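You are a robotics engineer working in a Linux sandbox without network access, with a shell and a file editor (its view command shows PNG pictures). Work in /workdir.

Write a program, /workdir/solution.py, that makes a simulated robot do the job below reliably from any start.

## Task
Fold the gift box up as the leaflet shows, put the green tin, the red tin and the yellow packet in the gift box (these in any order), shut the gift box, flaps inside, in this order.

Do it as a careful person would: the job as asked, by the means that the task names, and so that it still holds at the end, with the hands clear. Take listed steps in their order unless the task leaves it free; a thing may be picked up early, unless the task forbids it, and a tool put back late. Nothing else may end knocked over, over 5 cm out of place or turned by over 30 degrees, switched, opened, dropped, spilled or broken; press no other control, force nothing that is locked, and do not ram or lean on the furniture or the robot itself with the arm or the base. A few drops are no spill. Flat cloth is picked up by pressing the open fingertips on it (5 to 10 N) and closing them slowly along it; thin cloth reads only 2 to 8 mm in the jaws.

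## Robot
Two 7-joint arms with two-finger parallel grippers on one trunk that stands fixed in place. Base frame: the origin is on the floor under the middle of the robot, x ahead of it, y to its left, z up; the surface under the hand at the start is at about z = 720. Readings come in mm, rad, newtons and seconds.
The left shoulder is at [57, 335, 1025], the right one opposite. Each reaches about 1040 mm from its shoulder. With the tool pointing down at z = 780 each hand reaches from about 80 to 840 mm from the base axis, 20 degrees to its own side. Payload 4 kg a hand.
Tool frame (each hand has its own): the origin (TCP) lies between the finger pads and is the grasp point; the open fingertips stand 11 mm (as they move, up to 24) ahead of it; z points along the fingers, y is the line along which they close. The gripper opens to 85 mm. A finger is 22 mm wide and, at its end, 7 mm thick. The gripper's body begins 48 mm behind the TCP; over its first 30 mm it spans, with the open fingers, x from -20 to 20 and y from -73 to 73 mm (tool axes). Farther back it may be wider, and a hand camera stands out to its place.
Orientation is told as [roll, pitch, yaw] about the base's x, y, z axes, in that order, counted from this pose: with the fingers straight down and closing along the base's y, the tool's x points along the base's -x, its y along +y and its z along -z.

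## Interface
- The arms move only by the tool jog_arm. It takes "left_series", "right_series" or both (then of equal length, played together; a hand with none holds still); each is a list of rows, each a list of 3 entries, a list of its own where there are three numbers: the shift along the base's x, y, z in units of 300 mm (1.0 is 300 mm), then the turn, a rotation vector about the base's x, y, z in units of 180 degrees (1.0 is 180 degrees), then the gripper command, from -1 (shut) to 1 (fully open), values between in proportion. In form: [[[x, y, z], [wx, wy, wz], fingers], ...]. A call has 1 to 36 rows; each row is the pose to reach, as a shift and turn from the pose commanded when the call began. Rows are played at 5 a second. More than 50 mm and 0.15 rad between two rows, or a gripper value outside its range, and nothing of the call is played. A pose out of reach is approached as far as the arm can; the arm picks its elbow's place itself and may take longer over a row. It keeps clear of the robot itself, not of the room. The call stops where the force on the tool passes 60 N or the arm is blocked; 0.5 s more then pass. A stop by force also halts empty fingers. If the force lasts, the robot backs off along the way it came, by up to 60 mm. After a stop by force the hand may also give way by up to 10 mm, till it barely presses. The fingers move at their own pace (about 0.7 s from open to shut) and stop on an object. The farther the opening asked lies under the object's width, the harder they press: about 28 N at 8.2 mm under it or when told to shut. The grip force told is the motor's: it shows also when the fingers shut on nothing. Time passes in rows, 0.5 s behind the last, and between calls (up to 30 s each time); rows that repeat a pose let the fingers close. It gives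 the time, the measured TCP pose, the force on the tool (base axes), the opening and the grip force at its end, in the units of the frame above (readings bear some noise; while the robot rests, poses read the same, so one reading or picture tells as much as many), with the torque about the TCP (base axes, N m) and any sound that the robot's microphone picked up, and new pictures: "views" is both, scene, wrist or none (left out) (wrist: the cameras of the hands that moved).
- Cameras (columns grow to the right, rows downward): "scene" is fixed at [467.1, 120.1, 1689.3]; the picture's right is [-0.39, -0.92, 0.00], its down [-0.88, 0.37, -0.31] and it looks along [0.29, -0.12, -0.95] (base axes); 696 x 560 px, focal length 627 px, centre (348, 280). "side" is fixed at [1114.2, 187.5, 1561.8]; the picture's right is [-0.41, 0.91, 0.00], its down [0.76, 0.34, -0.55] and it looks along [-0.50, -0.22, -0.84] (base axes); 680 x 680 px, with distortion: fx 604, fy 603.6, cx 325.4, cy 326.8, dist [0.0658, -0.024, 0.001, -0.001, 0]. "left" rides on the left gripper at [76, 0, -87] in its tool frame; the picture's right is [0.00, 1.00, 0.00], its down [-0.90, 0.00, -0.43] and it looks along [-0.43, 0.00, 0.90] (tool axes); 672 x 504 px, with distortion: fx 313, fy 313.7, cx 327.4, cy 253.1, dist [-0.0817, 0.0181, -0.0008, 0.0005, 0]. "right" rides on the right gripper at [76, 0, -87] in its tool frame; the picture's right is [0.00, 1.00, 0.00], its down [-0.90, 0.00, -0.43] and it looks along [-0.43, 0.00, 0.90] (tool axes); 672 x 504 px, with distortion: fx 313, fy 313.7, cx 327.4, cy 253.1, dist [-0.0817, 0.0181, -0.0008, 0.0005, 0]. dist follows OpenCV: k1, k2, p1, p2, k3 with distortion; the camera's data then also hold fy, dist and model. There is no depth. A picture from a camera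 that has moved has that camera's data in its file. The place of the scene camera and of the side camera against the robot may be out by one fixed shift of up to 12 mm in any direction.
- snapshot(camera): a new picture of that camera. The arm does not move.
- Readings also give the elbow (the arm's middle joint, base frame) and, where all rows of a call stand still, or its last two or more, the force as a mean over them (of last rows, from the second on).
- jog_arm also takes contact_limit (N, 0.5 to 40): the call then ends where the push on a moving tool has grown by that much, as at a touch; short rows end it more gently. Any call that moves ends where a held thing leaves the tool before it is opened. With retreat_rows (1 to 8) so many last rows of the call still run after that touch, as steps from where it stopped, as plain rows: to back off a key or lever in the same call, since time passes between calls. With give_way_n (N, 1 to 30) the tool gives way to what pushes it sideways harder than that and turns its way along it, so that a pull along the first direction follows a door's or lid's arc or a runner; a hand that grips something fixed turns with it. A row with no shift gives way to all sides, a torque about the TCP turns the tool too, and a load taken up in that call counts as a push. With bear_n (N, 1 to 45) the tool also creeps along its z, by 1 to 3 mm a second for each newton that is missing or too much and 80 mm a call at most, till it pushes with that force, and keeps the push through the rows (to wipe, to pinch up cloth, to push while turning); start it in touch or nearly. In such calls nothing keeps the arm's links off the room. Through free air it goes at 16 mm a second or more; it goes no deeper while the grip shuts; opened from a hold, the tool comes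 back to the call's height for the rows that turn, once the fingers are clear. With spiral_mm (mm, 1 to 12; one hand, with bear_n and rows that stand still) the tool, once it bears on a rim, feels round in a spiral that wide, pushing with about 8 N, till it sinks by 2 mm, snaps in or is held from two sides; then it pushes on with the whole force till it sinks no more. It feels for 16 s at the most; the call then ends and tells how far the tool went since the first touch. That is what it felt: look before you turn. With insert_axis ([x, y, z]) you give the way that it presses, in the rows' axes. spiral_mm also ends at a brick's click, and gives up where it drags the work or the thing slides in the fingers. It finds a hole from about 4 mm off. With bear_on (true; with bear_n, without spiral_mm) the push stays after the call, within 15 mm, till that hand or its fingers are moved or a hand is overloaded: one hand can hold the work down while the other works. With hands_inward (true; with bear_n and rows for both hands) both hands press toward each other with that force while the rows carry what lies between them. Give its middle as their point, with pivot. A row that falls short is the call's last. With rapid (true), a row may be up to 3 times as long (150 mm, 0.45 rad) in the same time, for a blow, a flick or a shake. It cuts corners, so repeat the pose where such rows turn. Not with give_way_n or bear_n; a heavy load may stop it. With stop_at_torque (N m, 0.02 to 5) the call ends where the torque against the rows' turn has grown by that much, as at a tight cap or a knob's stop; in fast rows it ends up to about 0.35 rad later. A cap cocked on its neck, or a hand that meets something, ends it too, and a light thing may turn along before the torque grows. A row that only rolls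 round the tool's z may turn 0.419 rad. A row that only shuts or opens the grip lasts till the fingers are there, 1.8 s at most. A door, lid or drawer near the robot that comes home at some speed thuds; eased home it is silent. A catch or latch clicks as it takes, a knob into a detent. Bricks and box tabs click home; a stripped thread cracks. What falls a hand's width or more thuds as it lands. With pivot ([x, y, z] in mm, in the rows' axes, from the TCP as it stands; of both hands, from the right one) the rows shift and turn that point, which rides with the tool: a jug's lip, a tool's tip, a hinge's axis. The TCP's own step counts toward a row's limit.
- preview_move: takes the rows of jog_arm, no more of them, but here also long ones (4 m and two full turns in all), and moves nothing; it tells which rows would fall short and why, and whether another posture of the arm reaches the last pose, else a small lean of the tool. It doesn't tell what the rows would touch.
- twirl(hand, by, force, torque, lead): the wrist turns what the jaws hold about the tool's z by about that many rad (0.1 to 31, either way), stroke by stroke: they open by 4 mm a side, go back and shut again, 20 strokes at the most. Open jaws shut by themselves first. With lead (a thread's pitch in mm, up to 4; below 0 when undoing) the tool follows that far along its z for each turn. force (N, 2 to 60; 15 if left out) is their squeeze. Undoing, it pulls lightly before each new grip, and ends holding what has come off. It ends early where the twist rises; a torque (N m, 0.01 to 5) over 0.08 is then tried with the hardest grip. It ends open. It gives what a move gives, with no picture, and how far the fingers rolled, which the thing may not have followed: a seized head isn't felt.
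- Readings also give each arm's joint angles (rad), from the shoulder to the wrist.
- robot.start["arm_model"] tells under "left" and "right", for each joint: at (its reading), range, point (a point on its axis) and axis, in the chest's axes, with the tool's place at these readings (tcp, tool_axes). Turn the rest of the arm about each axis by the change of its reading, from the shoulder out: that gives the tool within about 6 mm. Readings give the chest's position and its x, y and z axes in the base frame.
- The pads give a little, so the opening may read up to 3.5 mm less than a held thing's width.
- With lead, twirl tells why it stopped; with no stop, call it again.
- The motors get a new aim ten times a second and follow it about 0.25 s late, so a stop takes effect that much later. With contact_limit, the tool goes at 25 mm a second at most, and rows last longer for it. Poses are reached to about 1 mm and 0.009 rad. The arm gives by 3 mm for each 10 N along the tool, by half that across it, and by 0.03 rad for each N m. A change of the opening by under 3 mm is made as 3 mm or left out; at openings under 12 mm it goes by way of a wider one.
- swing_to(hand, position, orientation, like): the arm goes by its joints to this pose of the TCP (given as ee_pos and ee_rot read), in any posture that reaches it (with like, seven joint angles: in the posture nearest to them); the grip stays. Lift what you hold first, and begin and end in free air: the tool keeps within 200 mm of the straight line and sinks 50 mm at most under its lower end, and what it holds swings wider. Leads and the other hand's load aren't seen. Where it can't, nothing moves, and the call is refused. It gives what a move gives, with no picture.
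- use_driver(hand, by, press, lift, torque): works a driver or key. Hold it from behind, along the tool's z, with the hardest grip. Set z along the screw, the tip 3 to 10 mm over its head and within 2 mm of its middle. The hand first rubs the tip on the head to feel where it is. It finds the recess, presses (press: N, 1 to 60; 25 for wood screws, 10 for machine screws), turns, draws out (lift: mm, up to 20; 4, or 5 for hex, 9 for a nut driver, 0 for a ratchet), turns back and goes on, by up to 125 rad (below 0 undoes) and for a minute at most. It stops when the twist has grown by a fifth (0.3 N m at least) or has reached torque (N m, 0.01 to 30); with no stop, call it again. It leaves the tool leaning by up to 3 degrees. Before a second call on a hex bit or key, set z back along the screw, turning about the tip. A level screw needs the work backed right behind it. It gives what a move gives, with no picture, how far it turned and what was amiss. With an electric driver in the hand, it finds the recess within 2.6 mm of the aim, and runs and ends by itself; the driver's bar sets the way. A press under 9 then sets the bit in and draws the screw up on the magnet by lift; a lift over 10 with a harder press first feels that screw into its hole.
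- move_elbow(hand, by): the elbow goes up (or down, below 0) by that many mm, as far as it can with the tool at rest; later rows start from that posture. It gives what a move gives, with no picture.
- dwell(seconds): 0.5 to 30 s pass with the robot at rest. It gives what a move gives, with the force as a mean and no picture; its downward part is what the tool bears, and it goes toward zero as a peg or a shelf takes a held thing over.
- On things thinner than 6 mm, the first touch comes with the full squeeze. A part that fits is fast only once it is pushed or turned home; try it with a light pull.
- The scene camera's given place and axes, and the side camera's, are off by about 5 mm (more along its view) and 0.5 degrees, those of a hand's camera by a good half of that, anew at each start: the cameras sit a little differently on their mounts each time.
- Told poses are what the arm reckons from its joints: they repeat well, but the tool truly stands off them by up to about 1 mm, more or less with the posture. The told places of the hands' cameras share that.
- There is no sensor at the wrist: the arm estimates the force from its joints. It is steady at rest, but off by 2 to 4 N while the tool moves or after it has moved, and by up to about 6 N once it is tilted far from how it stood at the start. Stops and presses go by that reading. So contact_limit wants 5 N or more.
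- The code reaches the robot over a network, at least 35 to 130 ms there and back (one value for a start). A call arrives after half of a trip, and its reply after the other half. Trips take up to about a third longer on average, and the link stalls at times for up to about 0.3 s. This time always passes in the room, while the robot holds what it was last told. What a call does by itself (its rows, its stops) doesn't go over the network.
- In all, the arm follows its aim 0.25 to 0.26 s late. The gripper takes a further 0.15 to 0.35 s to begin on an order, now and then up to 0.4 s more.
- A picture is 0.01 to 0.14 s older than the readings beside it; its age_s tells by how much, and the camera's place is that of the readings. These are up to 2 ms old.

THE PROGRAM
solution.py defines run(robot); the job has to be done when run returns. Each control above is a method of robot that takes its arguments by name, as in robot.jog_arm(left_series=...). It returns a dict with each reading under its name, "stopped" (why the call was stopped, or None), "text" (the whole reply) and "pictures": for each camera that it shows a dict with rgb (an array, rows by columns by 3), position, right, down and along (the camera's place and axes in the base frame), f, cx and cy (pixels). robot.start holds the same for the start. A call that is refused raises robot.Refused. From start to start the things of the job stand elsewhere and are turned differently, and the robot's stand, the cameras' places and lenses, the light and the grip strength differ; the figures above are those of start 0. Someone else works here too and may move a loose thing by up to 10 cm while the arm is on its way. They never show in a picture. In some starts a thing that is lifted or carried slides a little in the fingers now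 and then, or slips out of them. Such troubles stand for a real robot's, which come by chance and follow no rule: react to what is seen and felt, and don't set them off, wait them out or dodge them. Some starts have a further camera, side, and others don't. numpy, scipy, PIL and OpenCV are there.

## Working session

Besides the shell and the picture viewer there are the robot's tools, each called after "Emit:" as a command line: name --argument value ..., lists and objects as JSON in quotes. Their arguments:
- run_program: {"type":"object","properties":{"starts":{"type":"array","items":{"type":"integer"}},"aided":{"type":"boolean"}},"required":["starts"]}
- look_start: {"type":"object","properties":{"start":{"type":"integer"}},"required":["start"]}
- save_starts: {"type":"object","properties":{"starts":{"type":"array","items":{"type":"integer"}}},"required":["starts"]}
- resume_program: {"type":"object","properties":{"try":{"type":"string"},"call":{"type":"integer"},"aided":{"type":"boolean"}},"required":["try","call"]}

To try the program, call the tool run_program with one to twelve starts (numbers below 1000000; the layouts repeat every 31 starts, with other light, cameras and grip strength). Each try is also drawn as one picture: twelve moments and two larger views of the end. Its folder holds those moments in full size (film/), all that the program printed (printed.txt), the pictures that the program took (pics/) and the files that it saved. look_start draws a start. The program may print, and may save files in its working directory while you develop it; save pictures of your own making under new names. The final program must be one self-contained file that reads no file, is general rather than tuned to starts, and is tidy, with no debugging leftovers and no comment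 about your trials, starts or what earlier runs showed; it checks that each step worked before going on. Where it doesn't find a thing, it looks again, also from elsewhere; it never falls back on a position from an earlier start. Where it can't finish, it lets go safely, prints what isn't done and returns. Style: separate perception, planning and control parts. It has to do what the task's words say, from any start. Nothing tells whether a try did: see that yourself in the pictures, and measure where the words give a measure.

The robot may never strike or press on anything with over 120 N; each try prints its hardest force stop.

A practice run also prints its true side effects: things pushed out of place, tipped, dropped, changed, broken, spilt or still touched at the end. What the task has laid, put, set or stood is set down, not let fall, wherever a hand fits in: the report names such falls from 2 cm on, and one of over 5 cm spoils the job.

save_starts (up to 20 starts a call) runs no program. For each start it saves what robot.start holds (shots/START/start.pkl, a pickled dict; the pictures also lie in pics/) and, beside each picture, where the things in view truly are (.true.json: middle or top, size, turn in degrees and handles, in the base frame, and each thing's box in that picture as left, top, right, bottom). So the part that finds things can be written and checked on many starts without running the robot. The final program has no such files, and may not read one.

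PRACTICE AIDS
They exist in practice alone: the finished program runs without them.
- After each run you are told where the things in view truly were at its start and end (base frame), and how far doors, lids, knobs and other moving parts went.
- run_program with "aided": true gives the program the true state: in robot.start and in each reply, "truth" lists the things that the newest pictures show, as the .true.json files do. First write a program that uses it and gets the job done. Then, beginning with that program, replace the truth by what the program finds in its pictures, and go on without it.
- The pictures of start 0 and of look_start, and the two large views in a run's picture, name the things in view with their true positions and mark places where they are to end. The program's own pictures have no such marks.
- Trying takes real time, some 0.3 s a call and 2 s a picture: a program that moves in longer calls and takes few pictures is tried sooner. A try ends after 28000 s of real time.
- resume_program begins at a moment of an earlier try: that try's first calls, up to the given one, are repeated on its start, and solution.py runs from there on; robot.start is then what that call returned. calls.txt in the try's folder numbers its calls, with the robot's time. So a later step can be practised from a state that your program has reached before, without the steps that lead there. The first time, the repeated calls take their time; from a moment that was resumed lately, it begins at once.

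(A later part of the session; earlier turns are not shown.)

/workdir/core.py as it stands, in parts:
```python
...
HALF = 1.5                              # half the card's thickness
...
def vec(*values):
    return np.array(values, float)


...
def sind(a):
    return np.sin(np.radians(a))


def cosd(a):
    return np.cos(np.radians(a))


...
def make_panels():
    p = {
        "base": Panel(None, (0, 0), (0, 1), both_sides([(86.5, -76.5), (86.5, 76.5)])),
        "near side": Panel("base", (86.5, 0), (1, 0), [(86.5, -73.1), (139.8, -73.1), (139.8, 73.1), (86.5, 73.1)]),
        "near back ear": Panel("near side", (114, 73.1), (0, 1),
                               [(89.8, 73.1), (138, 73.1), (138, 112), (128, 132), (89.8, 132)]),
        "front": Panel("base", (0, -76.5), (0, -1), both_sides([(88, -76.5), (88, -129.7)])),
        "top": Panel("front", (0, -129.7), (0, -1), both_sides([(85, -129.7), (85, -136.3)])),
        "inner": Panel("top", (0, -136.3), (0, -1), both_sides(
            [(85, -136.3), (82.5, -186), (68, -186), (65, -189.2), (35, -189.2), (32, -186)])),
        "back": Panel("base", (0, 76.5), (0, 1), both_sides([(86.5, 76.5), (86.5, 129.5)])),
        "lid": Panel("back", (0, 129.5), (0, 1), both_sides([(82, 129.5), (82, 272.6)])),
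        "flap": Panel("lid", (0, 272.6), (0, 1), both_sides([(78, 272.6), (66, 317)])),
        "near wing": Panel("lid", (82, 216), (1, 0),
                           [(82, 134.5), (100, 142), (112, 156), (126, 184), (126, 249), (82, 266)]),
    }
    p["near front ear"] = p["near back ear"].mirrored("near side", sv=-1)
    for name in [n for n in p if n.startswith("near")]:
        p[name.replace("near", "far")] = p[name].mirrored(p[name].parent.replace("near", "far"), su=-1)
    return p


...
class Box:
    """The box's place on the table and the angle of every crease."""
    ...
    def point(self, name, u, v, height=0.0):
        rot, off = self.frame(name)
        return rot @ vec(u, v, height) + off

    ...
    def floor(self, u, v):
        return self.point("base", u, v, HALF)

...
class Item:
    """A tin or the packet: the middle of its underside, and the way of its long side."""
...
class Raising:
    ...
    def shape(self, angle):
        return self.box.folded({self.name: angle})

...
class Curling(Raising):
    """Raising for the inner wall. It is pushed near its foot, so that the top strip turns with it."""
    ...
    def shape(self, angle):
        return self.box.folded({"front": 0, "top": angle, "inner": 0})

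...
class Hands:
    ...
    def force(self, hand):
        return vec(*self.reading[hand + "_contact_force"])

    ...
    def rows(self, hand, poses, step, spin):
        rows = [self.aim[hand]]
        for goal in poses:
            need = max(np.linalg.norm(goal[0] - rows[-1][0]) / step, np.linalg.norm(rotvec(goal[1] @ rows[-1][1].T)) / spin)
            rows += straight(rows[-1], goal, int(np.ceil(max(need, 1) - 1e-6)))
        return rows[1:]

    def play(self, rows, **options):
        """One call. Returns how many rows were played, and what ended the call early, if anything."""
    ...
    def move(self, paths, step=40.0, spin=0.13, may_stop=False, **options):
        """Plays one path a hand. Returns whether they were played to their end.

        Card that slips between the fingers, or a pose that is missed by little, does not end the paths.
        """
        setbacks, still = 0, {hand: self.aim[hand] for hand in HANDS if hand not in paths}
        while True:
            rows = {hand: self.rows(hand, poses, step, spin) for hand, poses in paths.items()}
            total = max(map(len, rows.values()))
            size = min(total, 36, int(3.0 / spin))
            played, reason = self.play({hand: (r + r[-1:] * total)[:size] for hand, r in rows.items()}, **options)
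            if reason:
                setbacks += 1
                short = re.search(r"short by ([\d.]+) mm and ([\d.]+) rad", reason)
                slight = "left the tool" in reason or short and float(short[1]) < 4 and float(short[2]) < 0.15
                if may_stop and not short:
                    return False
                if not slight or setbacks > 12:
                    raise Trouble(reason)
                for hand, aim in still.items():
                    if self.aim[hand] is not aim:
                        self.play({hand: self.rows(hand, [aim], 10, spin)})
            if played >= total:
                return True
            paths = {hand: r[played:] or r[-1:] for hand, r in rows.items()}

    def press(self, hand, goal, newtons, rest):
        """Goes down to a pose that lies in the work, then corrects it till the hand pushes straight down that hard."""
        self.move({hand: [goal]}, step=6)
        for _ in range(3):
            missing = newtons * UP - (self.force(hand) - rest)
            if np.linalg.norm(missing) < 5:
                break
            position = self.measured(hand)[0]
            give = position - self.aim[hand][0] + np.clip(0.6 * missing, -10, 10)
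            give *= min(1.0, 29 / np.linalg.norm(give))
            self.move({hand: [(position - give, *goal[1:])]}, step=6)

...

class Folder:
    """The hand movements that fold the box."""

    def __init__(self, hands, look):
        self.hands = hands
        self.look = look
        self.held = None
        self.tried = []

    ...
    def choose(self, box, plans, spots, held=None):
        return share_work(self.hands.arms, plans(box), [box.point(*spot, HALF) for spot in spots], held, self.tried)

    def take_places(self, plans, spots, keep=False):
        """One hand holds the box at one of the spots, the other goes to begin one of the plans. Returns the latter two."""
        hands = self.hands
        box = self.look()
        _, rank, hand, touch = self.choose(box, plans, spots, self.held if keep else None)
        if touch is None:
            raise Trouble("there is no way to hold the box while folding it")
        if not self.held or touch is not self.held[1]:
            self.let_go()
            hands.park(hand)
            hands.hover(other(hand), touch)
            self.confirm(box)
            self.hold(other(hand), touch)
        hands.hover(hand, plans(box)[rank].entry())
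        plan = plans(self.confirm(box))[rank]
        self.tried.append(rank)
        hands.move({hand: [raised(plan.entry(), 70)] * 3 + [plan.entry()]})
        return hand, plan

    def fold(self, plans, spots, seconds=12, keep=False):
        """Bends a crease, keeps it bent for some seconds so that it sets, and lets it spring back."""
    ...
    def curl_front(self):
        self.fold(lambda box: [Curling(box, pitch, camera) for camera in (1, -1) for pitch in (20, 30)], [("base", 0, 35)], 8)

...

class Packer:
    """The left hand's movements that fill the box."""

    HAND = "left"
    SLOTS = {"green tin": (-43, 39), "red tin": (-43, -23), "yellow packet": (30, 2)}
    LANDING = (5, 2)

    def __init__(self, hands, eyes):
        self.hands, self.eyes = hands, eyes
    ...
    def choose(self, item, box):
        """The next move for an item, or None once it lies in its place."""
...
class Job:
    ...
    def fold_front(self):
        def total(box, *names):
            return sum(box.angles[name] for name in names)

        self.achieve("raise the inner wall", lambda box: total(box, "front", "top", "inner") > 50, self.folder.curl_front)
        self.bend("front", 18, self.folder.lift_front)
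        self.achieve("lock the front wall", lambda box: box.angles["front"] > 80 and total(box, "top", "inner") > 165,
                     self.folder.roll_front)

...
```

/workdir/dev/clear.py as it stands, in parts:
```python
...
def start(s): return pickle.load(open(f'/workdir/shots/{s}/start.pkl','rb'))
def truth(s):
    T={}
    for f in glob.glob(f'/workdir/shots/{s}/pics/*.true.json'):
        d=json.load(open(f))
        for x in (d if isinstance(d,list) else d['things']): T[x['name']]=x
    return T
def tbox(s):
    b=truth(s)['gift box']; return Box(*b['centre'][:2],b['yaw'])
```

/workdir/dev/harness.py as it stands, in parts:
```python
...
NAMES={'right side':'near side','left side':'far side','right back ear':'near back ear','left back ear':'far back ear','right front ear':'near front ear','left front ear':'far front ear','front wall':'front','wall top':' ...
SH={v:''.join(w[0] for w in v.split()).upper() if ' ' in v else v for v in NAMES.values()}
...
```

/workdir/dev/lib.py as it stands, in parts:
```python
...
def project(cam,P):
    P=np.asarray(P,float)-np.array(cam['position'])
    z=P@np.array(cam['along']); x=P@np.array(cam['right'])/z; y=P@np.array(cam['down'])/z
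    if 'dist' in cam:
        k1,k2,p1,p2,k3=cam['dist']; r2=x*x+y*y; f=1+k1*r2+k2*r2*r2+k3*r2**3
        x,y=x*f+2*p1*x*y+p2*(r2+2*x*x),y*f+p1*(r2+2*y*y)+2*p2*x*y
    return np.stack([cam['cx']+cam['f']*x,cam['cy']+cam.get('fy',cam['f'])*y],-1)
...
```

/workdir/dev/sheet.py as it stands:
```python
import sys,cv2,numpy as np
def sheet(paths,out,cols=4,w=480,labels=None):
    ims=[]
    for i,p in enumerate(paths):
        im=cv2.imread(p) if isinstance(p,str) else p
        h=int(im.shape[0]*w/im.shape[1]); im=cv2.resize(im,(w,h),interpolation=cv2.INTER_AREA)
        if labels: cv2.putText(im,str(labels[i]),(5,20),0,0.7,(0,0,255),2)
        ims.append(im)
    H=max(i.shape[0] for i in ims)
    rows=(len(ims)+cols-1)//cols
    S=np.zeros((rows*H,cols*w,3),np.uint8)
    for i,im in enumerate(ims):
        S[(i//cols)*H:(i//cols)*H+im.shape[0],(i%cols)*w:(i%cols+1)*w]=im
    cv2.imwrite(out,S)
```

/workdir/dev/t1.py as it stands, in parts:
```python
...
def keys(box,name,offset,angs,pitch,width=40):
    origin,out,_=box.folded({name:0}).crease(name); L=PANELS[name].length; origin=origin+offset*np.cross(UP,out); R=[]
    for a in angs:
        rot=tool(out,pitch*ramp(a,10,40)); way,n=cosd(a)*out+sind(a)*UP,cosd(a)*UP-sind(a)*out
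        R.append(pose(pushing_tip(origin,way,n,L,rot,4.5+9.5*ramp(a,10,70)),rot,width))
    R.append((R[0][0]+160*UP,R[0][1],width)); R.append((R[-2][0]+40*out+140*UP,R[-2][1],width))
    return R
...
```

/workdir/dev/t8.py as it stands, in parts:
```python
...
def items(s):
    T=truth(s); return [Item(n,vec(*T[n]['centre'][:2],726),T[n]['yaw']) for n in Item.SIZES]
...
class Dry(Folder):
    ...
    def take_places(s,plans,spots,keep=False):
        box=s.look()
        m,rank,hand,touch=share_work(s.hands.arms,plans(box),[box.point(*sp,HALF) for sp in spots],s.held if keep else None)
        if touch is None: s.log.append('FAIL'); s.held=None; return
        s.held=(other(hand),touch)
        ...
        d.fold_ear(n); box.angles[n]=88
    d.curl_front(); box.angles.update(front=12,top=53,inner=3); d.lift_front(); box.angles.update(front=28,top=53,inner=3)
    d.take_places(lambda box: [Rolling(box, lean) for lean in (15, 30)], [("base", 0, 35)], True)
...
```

```bash
cd /workdir && grep -h 'MOVED yel' runs/054_*/log.txt; python3 - <<'E'
s=open('core.py').read()
def rep(a,b,n=1):
    global s
    assert s.count(a)==n,(a,s.count(a))
    s=s.replace(a,b)
rep('''        self.fold(lambda box: [Curling(box, pitch, camera) for camera in (1, -1) for pitch in (20, 30)], [("base", 0, 35)], 8)''',
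'''        """The front wall is held down meanwhile, or else its crease might give in place of the top one."""
        self.fold(lambda box: [Curling(box, pitch, camera) for pitch in (20, 30) for camera in (1, -1)], [(0, -88)], 8)''')
rep('''[box.point(*spot, HALF) for spot in spots]''','''[box.floor(*spot) for spot in spots]''')
import re
s=re.sub(r'\("(base|lid)", ([^()]*?)\)( for|,|\])',lambda m:'('+m[2]+')'+m[3] if True else '',s[:0])+s
i=s.index('class Folder:'); j=s.index('class Packer:')
f=s[i:j].replace('("base", ','(').replace('("lid", ','(')
s=s[:i]+f+s[j:]
rep('''                for hand, aim in still.items():
                    if self.aim[hand] is not aim:
                        self.play({hand: self.rows(hand, [aim], 10, spin)})
''','''                for hand, aim in still.items():
                    self.restore(hand, aim)
''')
rep('''    def press(self, hand, goal''','''    def restore(self, hand, aim):
        """A stop leaves both hands slack. This makes one push as it did before."""
        for _ in range(4):
            if np.linalg.norm(self.aim[hand][0] - aim[0]) > 1:
                self.play({hand: self.rows(hand, [aim], 10, 0.1)})

    def press(self, hand, goal''')
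rep('''        _, rank, hand, touch = self.choose(box, plans, spots, self.held if keep else None)
''','''        keep = keep and self.held and hands.force(self.held[0])[2] > 20
        _, rank, hand, touch = self.choose(box, plans, spots, self.held if keep else None)
''')
rep('''for camera in (1, -1)], [(0, 35)], 5, True)''','''for camera in (1, -1)], [(0, 35)], 5)''')
rep('''total(box, "front", "top", "inner") > 50''','''total(box, "top", "inner") > 42''')
open('core.py','w').write(s)
t=open('dev/t8.py').read()
t=t.replace("[box.point(*sp,HALF) for sp in spots]","[box.floor(*sp) for sp in spots]").replace('[("base", 0, 35)]','[(0, 35)]').replace("front=12,top=53,inner=3","front=2,top=62,inner=8").replace("front=28,top=53,inner=3","front=28,top=62,inner=6")
open('dev/t8.py','w').write(t)
E
sed -n '/def fold_side/,/def slide/p' core.py | grep -n '(.*[0-9])' | cut -c1-170; (D=2,-4,0 python3 dev/t8.py 22 0 8 > /tmp/t8a.txt &  D=2,-4,0 python3 dev/t8.py 6 2 3 > /tmp/t8b.txt; wait); cat /tmp/t8a.txt /tmp/t8b.txt
```

```text
# [518] MOVED yellow packet [578.  93.] -> [549. -84.] during yellow packet
# [512] MOVED yellow packet [776. 251.] -> [722. 249.] during yellow packet
# [528] MOVED yellow packet [722. 249.] -> [503. -72.] during yellow packet
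# [522] MOVED yellow packet [555.  88.] -> [502. -77.] during yellow packet
# [523] MOVED yellow packet [600.  35.] -> [ 554. -134.] during yellow packet
# [633] MOVED yellow packet [665. 272.] -> [504. -75.] during yellow packet
# [515] MOVED yellow packet [691.  81.] -> [457. -86.] during yellow packet
# [651] MOVED yellow packet [579. 189.] -> [555. -74.] during yellow packet
# [512] MOVED yellow packet [485.  81.] -> [456. -87.] during yellow packet
# [538] MOVED yellow packet [726.  87.] -> [684.  99.] during yellow packet
# [554] MOVED yellow packet [684.  99.] -> [503. -80.] during yellow packet
# [520] MOVED yellow packet [620. 345.] -> [456. -71.] during yellow packet
4:            return [Raising(box, name, 156, offset, pitch) for pitch in (20, 5, -5) for offset in (0, -35, 35)]
7:        spots = [(u * sign, v) for u in (-15, -45) for v in (0, -40, 40)]
14:        spots = [(u, 0), (u, -40)] if "back" in name else [(u, 30), (u, -10), (1.6 * u, -40)]
15:        self.fold(lambda box: [Tucking(box, name, camera, lean) for lean in (0, 10, 20) for camera in (1, -1)], spots, 10, True)
19:        self.fold(lambda box: [Curling(box, pitch, camera) for pitch in (20, 30) for camera in (1, -1)], [(0, -88)], 8)
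22:        self.fold(lambda box: [Lifting(box, camera, lean) for lean in (0, 15, 30) for camera in (1, -1)], [(0, 35)], 5)
27:        hand, plan = self.take_places(lambda box: [Rolling(box, lean) for lean in (15, 30)], [(0, 35)], True)
29:        hands.move({hand: plan.bend()}, spin=0.08)
31:        for height in (5, 10):
33:                hands.move({hand: [plan.astride(height, 0)] * 3})
36:        hands.move({hand: plan.lean_over()}, spin=0.08)
37:        hands.press(hand, plan.pressed(-12), 32, rest)
44:        self.fold(lambda box: [Raising(box, name, 168, 0, pitch) for pitch in (20, 5, -5)],
45:                  [(u, 205), (1.8 * u, 190), (1.8 * u, 160)])
48:        self.fold(lambda box: [Raising(box, "flap", 100, 0, pitch) for pitch in (20, 5, -5)],
49:                  [(0, 170), (0, 150)])
52:        self.fold(lambda box: [Erecting(box)], [(0, 0), (0, -20)], 6)
22 578,-255,-130 -2r0/45 31r3/30 46r0/20 46r0/20 18r0/30 45l2/10 18l0/38 38l4/20 26l0/30 23r0/38 38r1/38 46r0/20 47r0/20 | C20 n5 C5 n0 C0 (True, True) 19s
0 578,-220,-70 45r0/30 31r3/30 46r0/20 46r0/20 22r0/30 45l2/10 18l0/38 38l4/20 26l0/30 35r0/30 38r1/38 49r0/20 47r0/20 | C0 n0 C10 n0 N40 C (True, True) 18s
8 482,-260,-122 48l0/20 48r0/20 46r0/20 46r0/20 45l2/10 45l2/10 18l0/38 38l4/20 26l0/30 27r1/38 45r0/20 49r0/20 47r0/20 | C0 n0 C0 n0 C0 (True, True) 18s
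6 482,-220,-84 48l0/20 48r0/20 46r0/20 46r0/20 45l2/10 45l2/10 18l0/38 38l4/20 26l0/30 27r1/38 45r0/20 51r0/10 47r0/20 | C0 n0 C0 n0 C0 (True, True) 18s
2 527,-220,-77 43r0/38 31r3/30 46r0/20 46r0/20 45l4/10 45l2/10 18l0/38 38l4/20 26l0/30 27r1/38 45r0/20 51r0/10 47r0/20 | C5 n0 C0 n0 C0 (True, True) 20s
3 527,-220,-70 48r0/20 31r3/30 46r0/20 46r0/20 45l4/10 45l2/10 18l0/38 38l4/20 26l0/30 27r1/38 45r0/20 51r0/10 47r0/20 | C20 n0 C0 n0 C0 (True, True) 20s
```

```bash
cd /workdir; cat > dev/data.py <<'E'
import sys,glob,pickle,json,os; sys.path.insert(0,'/workdir'); sys.path.insert(0,'/workdir/dev')
import numpy as np, cv2
from harness import NAMES,SH
from core import Box,Item,vec
def picfile(run,cam,call):
    for k in (0,1,-1,2):
        f=f'{run}/pics/{call+k:03d}_{cam}.png'
        if os.path.exists(f): return f
def looks(run):
    return sorted(glob.glob(f'{run}/look*.pkl'))
def load(f,images=True):
    d=pickle.load(open(f,'rb')); run=os.path.dirname(f)
    for c,p in d['pics'].items():
        p['file']=picfile(run,c,p['call'])
        if images: p['rgb']=cv2.imread(p['file'])[...,::-1].copy()
    t=d['truth']; b=t['gift box']
    d['box']=Box(b['centre'][0],b['centre'][1],b['yaw'],{v:t['gift box '+k]['now'] for k,v in NAMES.items() if 'gift box '+k in t})
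    d['freshnames']={NAMES.get(n[9:],n) for n in d['fresh']}
    return d
E
python3 - <<'E'
import sys; sys.path.insert(0,'dev')
from data import *
L=looks('runs/054_start4'); print(len(L))
print(' | '.join(f"{i}:{os.path.basename(f)[4:8]} {load(f,False)['tag']}" for i,f in enumerate(L)))
d=load(L[5]); print({k:(v if k!='rgb' else v.shape) for k,v in d['pics']['left'].items()}); print(d['pics']['scene'].keys(), d['pics']['side']['file'], d['reading'].keys())
print(d['truth']['gift box'], d['truth']['gift box lid'], d['truth']['green tin'],sep='\n')
from sheet import sheet
ims=[];lab=[]
for i in (32,35,39,48,52,56,60,70,72):
    d=load(L[min(i,len(L)-1)])
    for c in('left','right'): ims.append(d['pics'][c]['file']); lab.append(f"{i} {c} {d['tag']}")
sheet(ims[:16],'dev/a.png',4,480,lab)
E
```

```text
63
0:0004 start | 1:0010 survey | 2:0016 survey | 3:0020 fold the near side | 4:0026 fold the near side | 5:0035 fold the near side | 6:0048 after fold the near side | 7:0055 slide the box | 8:0060 slide the box | 9:0069 after slide the box | 10:0075 fold the far side | 11:0084 fold the far side | 12:0097 after fold the far side | 13:0105 fold the near back ear | 14:0115 fold the near back ear | 15:0125 after fold the near back ear | 16:0133 fold the far back ear | 17:0142 fold the far back ear | 18:0152 after fold the far back ear | 19:0161 fold the far front ear | 20:0169 fold the far front ear | 21:0179 after fold the far front ear | 22:0187 fold the near front ear | 23:0195 fold the near front ear | 24:0205 after fold the near front ear | 25:0213 raise the inner wall | 26:0221 raise the inner wall | 27:0234 after raise the inner wall | 28:0242 fold the front | 29:0250 fold the front | 30:0260 after fold the front | 31:0268 lock the front wall | 32:0276 lock the front wall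 | 33:0292 after lock the front wall | 34:0300 slide the box | 35:0305 slide the box | 36:0314 after slide the box | 37:0319 fold the near wing | 38:0329 fold the near wing | 39:0342 after fold the near wing | 40:0350 fold the far wing | 41:0361 fold the far wing | 42:0374 after fold the far wing | 43:0382 fold the flap | 44:0392 fold the flap | 45:0405 after fold the flap | 46:0413 fold the back | 47:0422 fold the back | 48:0432 after fold the back | 49:0439 green tin | 50:0444 green tin | 51:0455 green tin | 52:0460 green tin | 53:0469 green tin | 54:0474 red tin | 55:0485 red tin | 56:0490 red tin | 57:0499 red tin | 58:0504 yellow packet | 59:0515 yellow packet | 60:0520 shut the lid | 61:0548 after shut the lid | 62:0555 end[ WARN:0@0.182] global loadsave.cpp:275 findDecoder imread_(''): can't open/read file: check file path/integrity
Traceback (most recent call last):
  File "<stdin>", line 5, in <module>
  File "/workdir/dev/data.py", line 15, in load
    if images: p['rgb']=cv2.imread(p['file'])[...,::-1].copy()
                        ~~~~~~~~~~~~~~~~~~~~~^^^^^^^^^^
TypeError: 'NoneType' object is not subscriptable
```

View /workdir/dev/a.png

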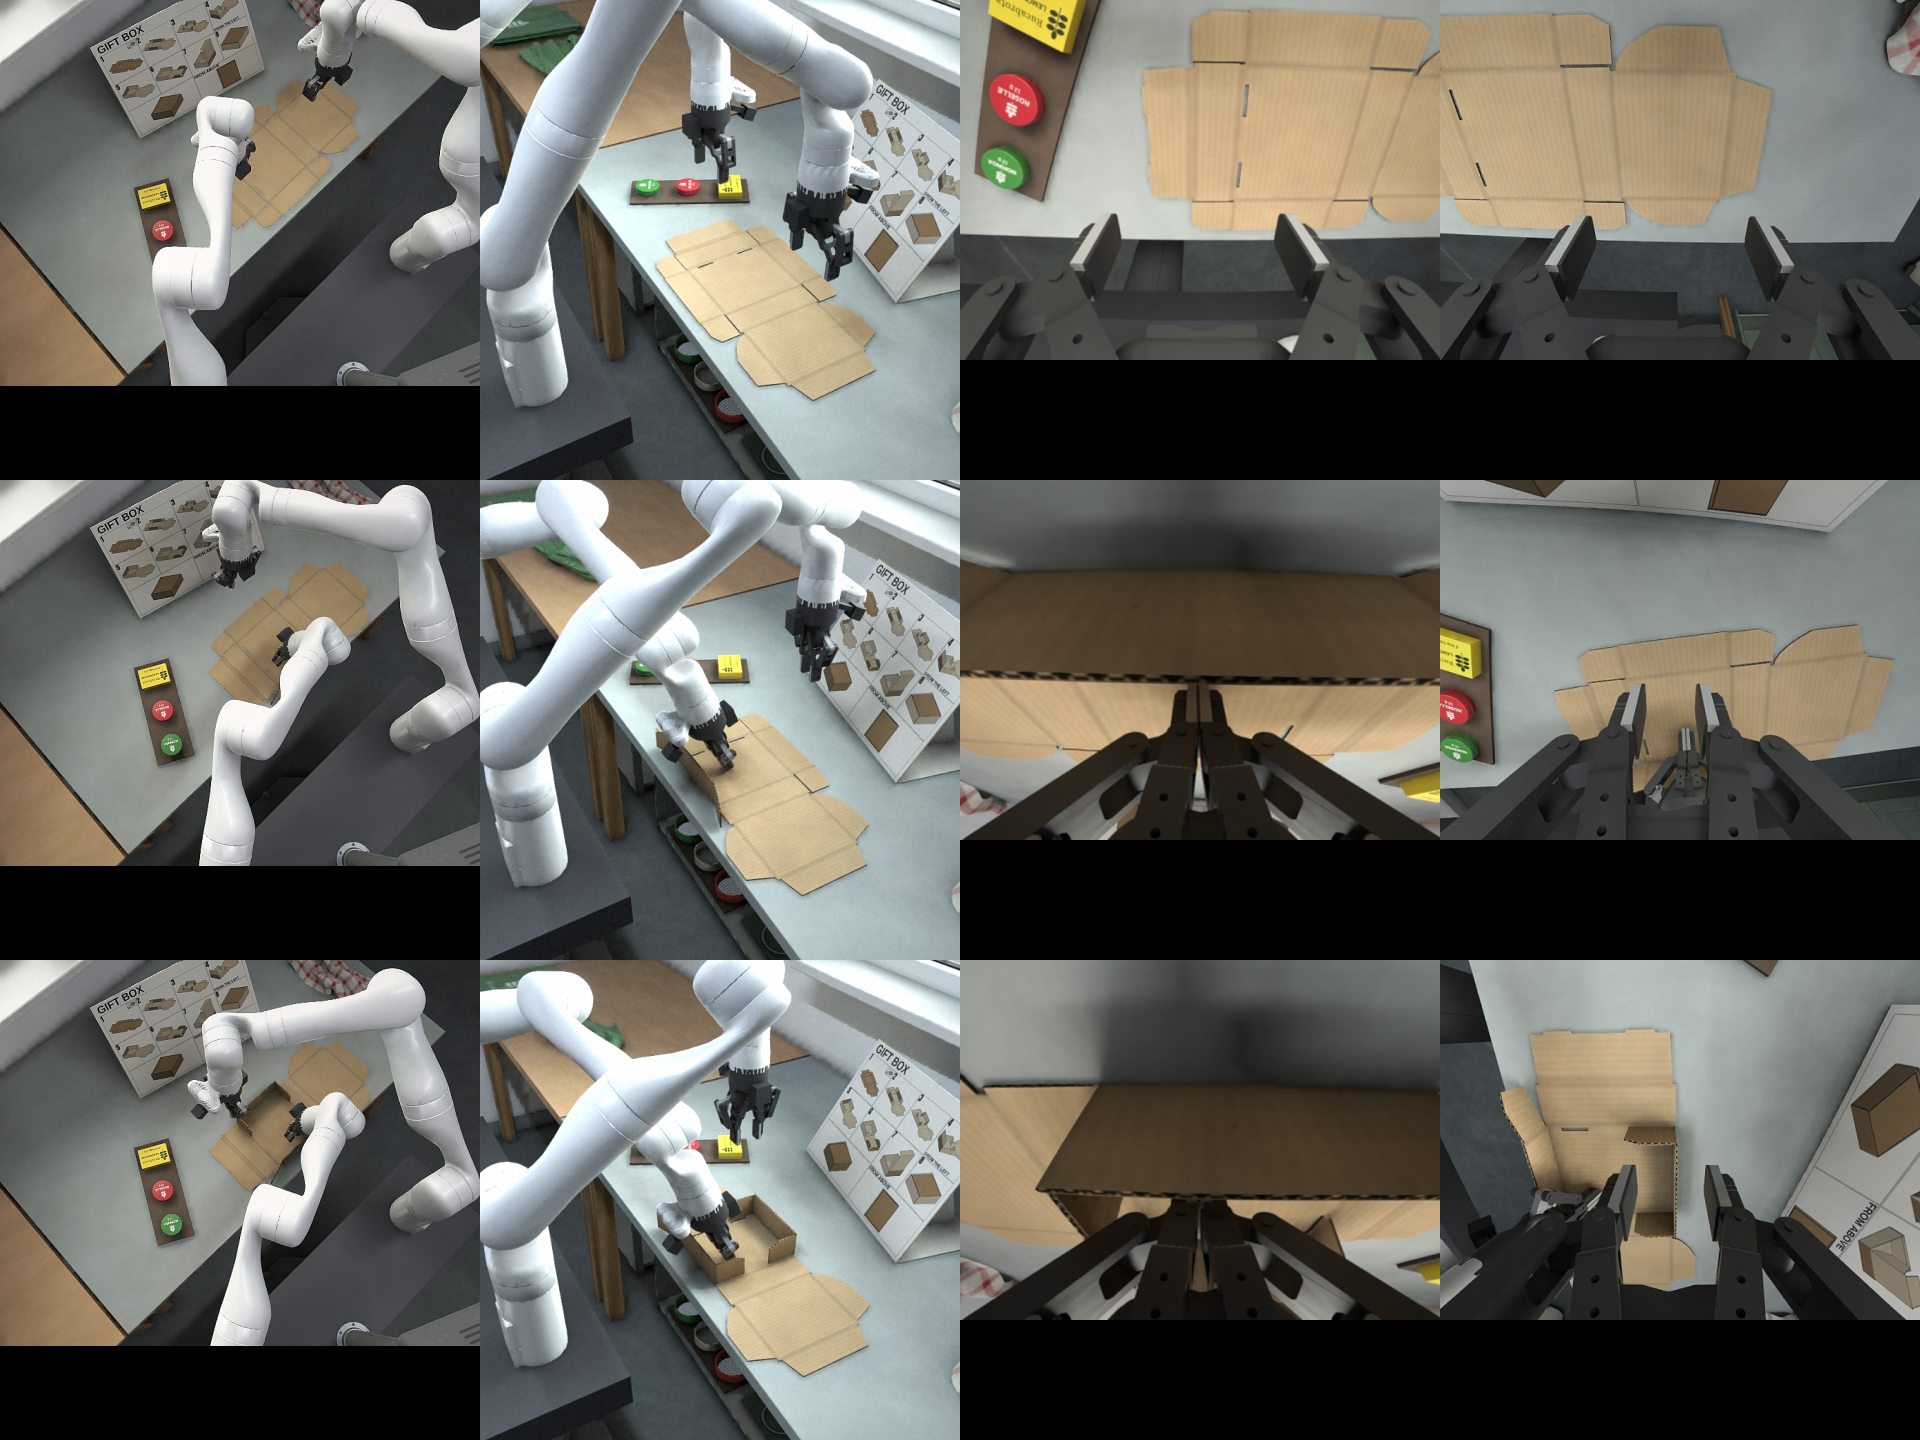

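```bash
cd /workdir && ls runs/054_start4/pics | grep png | wc -l; ls runs/054_start4/pics | grep png | sed -n 1,32p | tr '\n' ' '; ls runs/054_start4/pics | grep png | tail -8 | tr '\n' ' '; sed -n 1,40p runs/054_start4/calls.txt | cut -c1-50 | tr '\n' ';'; cat runs/054_start4/pics/002_side.json | tr -d ' \n' | cut -c1-600; for s in 22 6 2 3 4 5 7 9 10 11; do echo -n "$s: $(ls runs/054_start$s/pics | grep -c side.png) $(ls runs/054_start$s/look* | wc -l); "; done; du -sh runs; df -h /workdir | tail -1
```

```text
274
000_left.png 000_right.png 000_scene.png 000_side.png 001_scene.png 002_side.png 003_left.png 004_right.png 007_scene.png 008_side.png 009_left.png 010_right.png 015_scene.png 016_side.png 017_left.png 018_right.png 019_scene.png 020_side.png 021_left.png 022_right.png 026_scene.png 027_side.png 028_left.png 029_right.png 036_scene.png 037_side.png 038_left.png 039_right.png 049_scene.png 052_scene.png 053_side.png 054_left.png 568_scene.png 569_side.png 570_left.png 571_right.png 575_scene.png 576_side.png 577_left.png 578_right.png 1 0.1 s snapshot;2 0.2 s snapshot;3 0.2 s snapshot;4 0.3 s snapshot;5 2.1 s jog_arm;6 4.4 s jog_arm;7 4.4 s snapshot;8 4.5 s snapshot;9 4.6 s snapshot;10 4.7 s snapshot;11 14.2 s swing_to;12 24.1 s swing_to;13 24.2 s snapshot;14 24.2 s snapshot;15 24.3 s snapshot;16 24.4 s snapshot;17 24.5 s snapshot;18 24.6 s snapshot;19 24.7 s snapshot;20 24.8 s snapshot;21 28.5 s jog_arm;22 30.3 s jog_arm;23 30.3 s snapshot;24 30.4 s snapshot;25 30.5 s snapshot;26 30.6 s snapshot;27 32.2 s jog_arm;28 33.5 s jog_arm;29 34.5 s jog_arm;30 35.3 s jog_arm;31 42.2 s swing_to;32 42.3 s snapshot;33 42.4 s snapshot;34 42.5 s snapshot;35 42.5 s snapshot;36 44.5 s jog_arm;37 46.8 s jog_arm;38 48.0 s jog_arm;39 50.6 s jog_arm;40 57.2 s jog_arm;{"position":[243.7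,-769.2,1459.0],"right":[0.8729,-0.4879,0.0],"down":[-0.332,-0.5941,-0.7327],"along":[0.3574,0.6395,-0.6806],"f":766.4,"cx":325.4,"cy":326.8,"fy":765.9,"dist":[0.0658,-0.024,0.001,-0.001,0],"model":"radial","age_s":0.045}
22: 66 65; 6: 64 63; 2: 64 63; 3: 78 77; 4: 64 63; 5: 79 78; 7: 68 67; 9: 64 63; 10: 64 63; 11: 66 65; 3.1G	runs
/dev/vda        252G  4.7G   77G   6% /
```

```bash
cd /workdir && python3 - <<'E'
s=open('dev/data.py').read()
i=s.index('def picfile'); j=s.index('def looks')
s=s[:i]+'''def picfile(f,cam):
    run=os.path.dirname(f); k=looks(run).index(f)
    n=sorted(int(os.path.basename(p).split('_')[0]) for p in glob.glob(f'{run}/pics/*_right.png'))[k+1]
    for d in (0,-1,-2,-3):
        g=f'{run}/pics/{n+d:03d}_{cam}.png'
        if os.path.exists(g): return g
'''+s[j:]
s=s.replace("picfile(run,c,p['call'])","picfile(f,c)")
open('dev/data.py','w').write(s)
E
python3 - <<'E'
import sys; sys.path.insert(0,'dev')
from data import *
L=looks('runs/054_start4')
d=load(L[5]); print({k:(v if k!='rgb' else v.shape) for k,v in d['pics']['left'].items()}); print(d['pics']['scene'].keys(), d['reading'].keys())
print(json.load(open(d['pics']['left']['file'][:-3]+'json'))['position'])
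print(d['truth']['gift box'], d['truth']['gift box lid'], d['truth']['green tin'],sep='\n')
from sheet import sheet
ims=[];lab=[]
for i,c in ((27,'left'),(30,'left'),(33,'left'),(39,'right'),(45,'right'),(48,'right'),(49,'left'),(52,'left'),(57,'left'),(60,'left'),(61,'left'),(61,'right')):
    d=load(L[i]); ims.append(d['pics'][c]['file']); lab.append(f"{i} {c} {d['tag']}")
sheet(ims,'dev/a.png',4,440,lab)
E
```

```text
{'position': array([ 324.1, -177.9,  996.8]), 'right': array([ 1.348e-01,  9.909e-01, -9.000e-04]), 'down': array([ 0.892 , -0.1209,  0.4357]), 'along': array([ 0.4317, -0.0595, -0.9001]), 'f': 313.0, 'cx': 327.4, 'cy': 253.1, 'fy': 313.7, 'dist': array([-0.0817,  0.0181, -0.0008,  0.0005,  0.    ]), 'model': 'radial', 'age_s': 0.056, 'call': 34, 'file': 'runs/054_start4/pics/038_left.png', 'rgb': (504, 672, 3)}
dict_keys(['position', 'right', 'down', 'along', 'f', 'cx', 'cy', 'age_s', 'call', 'file', 'rgb']) dict_keys(['stopped', 'text', 'time_s', 'left_ee_pos', 'left_ee_rot', 'left_contact_force', 'left_moment', 'left_width', 'left_grasp_force', 'left_joint angles', 'left_elbow', 'right_ee_pos', 'right_ee_rot', 'right_contact_force', 'right_moment', 'right_width', 'right_grasp_force', 'right_joint angles', 'right_elbow', 'chest position', 'chest axes'])
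[324.1, -177.9, 996.8]
{'name': 'gift box', 'centre': [565.0, -190.0, 721.0], 'size': [173.0, 153.0, 3.0], 'yaw': 180.0, 'tilt': 0, 'foot_top_z': [720.0, 723.0]}
{'name': 'gift box lid', 'centre': [563.0, -391.0, 722.0], 'moves': 'turns', 'axis': [-1.0, 0.01, 0.0], 'pivot': [564.0, -319.0, 722.0], 'now': -0.1, 'shut_open': [90.0, 0.0]}
{'name': 'green tin', 'centre': [533.0, 195.0, 735.0], 'size': [56.0, 56.0, 18.0], 'yaw': 54.0, 'tilt': 0, 'foot_top_z': [726.0, 744.0]}
```

View /workdir/dev/a.png

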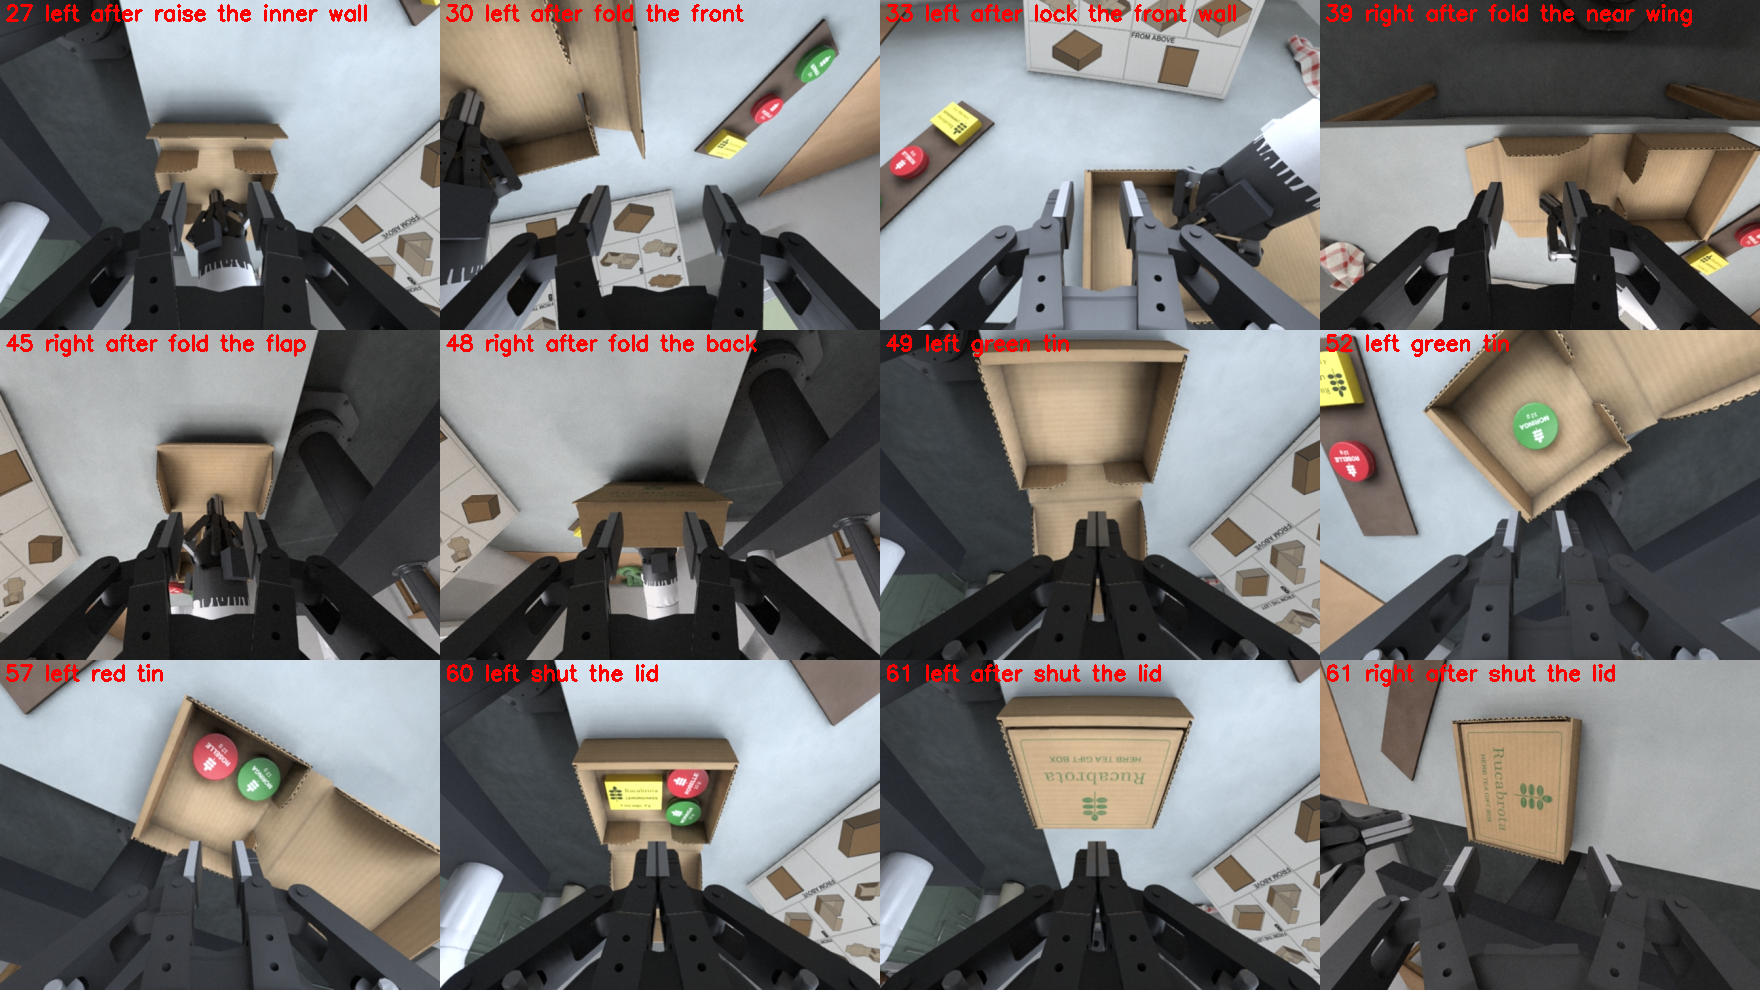

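```bash
cd /workdir
cat > dev/t9.py <<'E'
import sys; sys.path.insert(0,'/workdir/dev')
from clear import *
from lib import project
R={}
for s in range(31):
    P=start(s)['pictures']; T=truth(s); b=tbox(s)
    for c,p in P.items():
        im=cv2.GaussianBlur(p['rgb'].astype(np.float32),(0,0),1); lg=np.log(im+8)
        a=lg[...,0]-lg[...,2]; g=lg[...,1]-(lg[...,0]+lg[...,2])/2
        m=(abs(a)<.25)&(abs(g)<.12)&(im.mean(2)>70)&(im.max(2)<245)
        a0,g0=np.median(a[m]),np.median(g[m]); R.setdefault('wb',[]).append((a0,g0,0))
        def samp(name,pts):
            uv=np.round(project(p,np.array(pts))).astype(int); ok=(uv[:,0]>=0)&(uv[:,0]<im.shape[1])&(uv[:,1]>=0)&(uv[:,1]<im.shape[0])
            if ok.mean()<.9: return
            uv=uv[ok]; A=a[uv[:,1],uv[:,0]]-a0; G=g[uv[:,1],uv[:,0]]-g0
            if name=='table' or np.median(np.hypot(A,G))>.12: R.setdefault(name,[]).append((np.median(A),np.median(G),np.median(im[uv[:,1],uv[:,0]].mean(1))))
        samp('card',[b.floor(u,v) for u in range(-60,61,20) for v in range(-60,61,20)])
        samp('table',[b.floor(-165,v) for v in range(-60,61,10)])
        for n in Item.SIZES: samp(n,[vec(*T[n]['centre'][:2],744)+22*vec(cosd(k),sind(k),0) for k in range(0,360,20)])
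        mid=(vec(*T['green tin']['centre'])+vec(*T['red tin']['centre']))/2; mid[2]=726
        samp('board',[mid+vec(i,j,0) for i in(-3,0,3) for j in(-3,0,3)])
for k,v in R.items(): print(k,len(v),'\n',np.round(np.percentile(v,[1,10,50,90,99],axis=0).T,2))
E
sed -i 's/^import sys; /import cv2,sys; /' dev/t9.py; python3 dev/t9.py
```

```text
wb 124 
 [[-0.12 -0.07  0.01  0.08  0.15]
 [-0.    0.01  0.03  0.04  0.05]
 [ 0.    0.    0.    0.    0.  ]]
card 110 
 [[3.1000e-01 3.6000e-01 4.0000e-01 4.3000e-01 4.3000e-01]
 [2.0000e-02 2.0000e-02 3.0000e-02 4.0000e-02 5.0000e-02]
 [1.0415e+02 1.2853e+02 1.5758e+02 2.0231e+02 2.1509e+02]]
table 117 
 [[-3.0000e-02 -1.0000e-02  0.0000e+00  1.0000e-02  4.0000e-02]
 [-2.0000e-02 -0.0000e+00  0.0000e+00  1.0000e-02  2.0000e-02]
 [ 5.0550e+01  1.2001e+02  1.5363e+02  1.9906e+02  2.2986e+02]]
green tin 109 
 [[1.0000e-02 3.0000e-02 6.0000e-02 9.0000e-02 1.7000e-01]
 [1.0000e-01 1.9000e-01 3.8000e-01 5.0000e-01 5.4000e-01]
 [4.5170e+01 7.7320e+01 1.0752e+02 1.6042e+02 2.0637e+02]]
red tin 114 
 [[ 2.1000e-01  3.7000e-01  7.2000e-01  9.3000e-01  9.9000e-01]
 [-5.9000e-01 -5.4000e-01 -4.0000e-01 -2.2000e-01 -1.2000e-01]
 [ 7.9900e+01  9.1450e+01  1.1777e+02  1.7376e+02  2.0319e+02]]
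yellow packet 115 
 [[1.9000e-01 4.2000e-01 8.9000e-01 1.1400e+00 1.2200e+00]
 [9.0000e-02 1.9000e-01 3.7000e-01 4.6000e-01 5.1000e-01]
 [1.2305e+02 1.4077e+02 1.7953e+02 2.1363e+02 2.2671e+02]]
board 118 
 [[ 1.1000e-01  2.5000e-01  2.8000e-01  3.5000e-01  7.4000e-01]
 [-4.0000e-01 -9.0000e-02 -3.0000e-02 -2.0000e-02  1.0000e-01]
 [ 5.9890e+01  6.9430e+01  8.8480e+01  1.1779e+02  1.5114e+02]]
```

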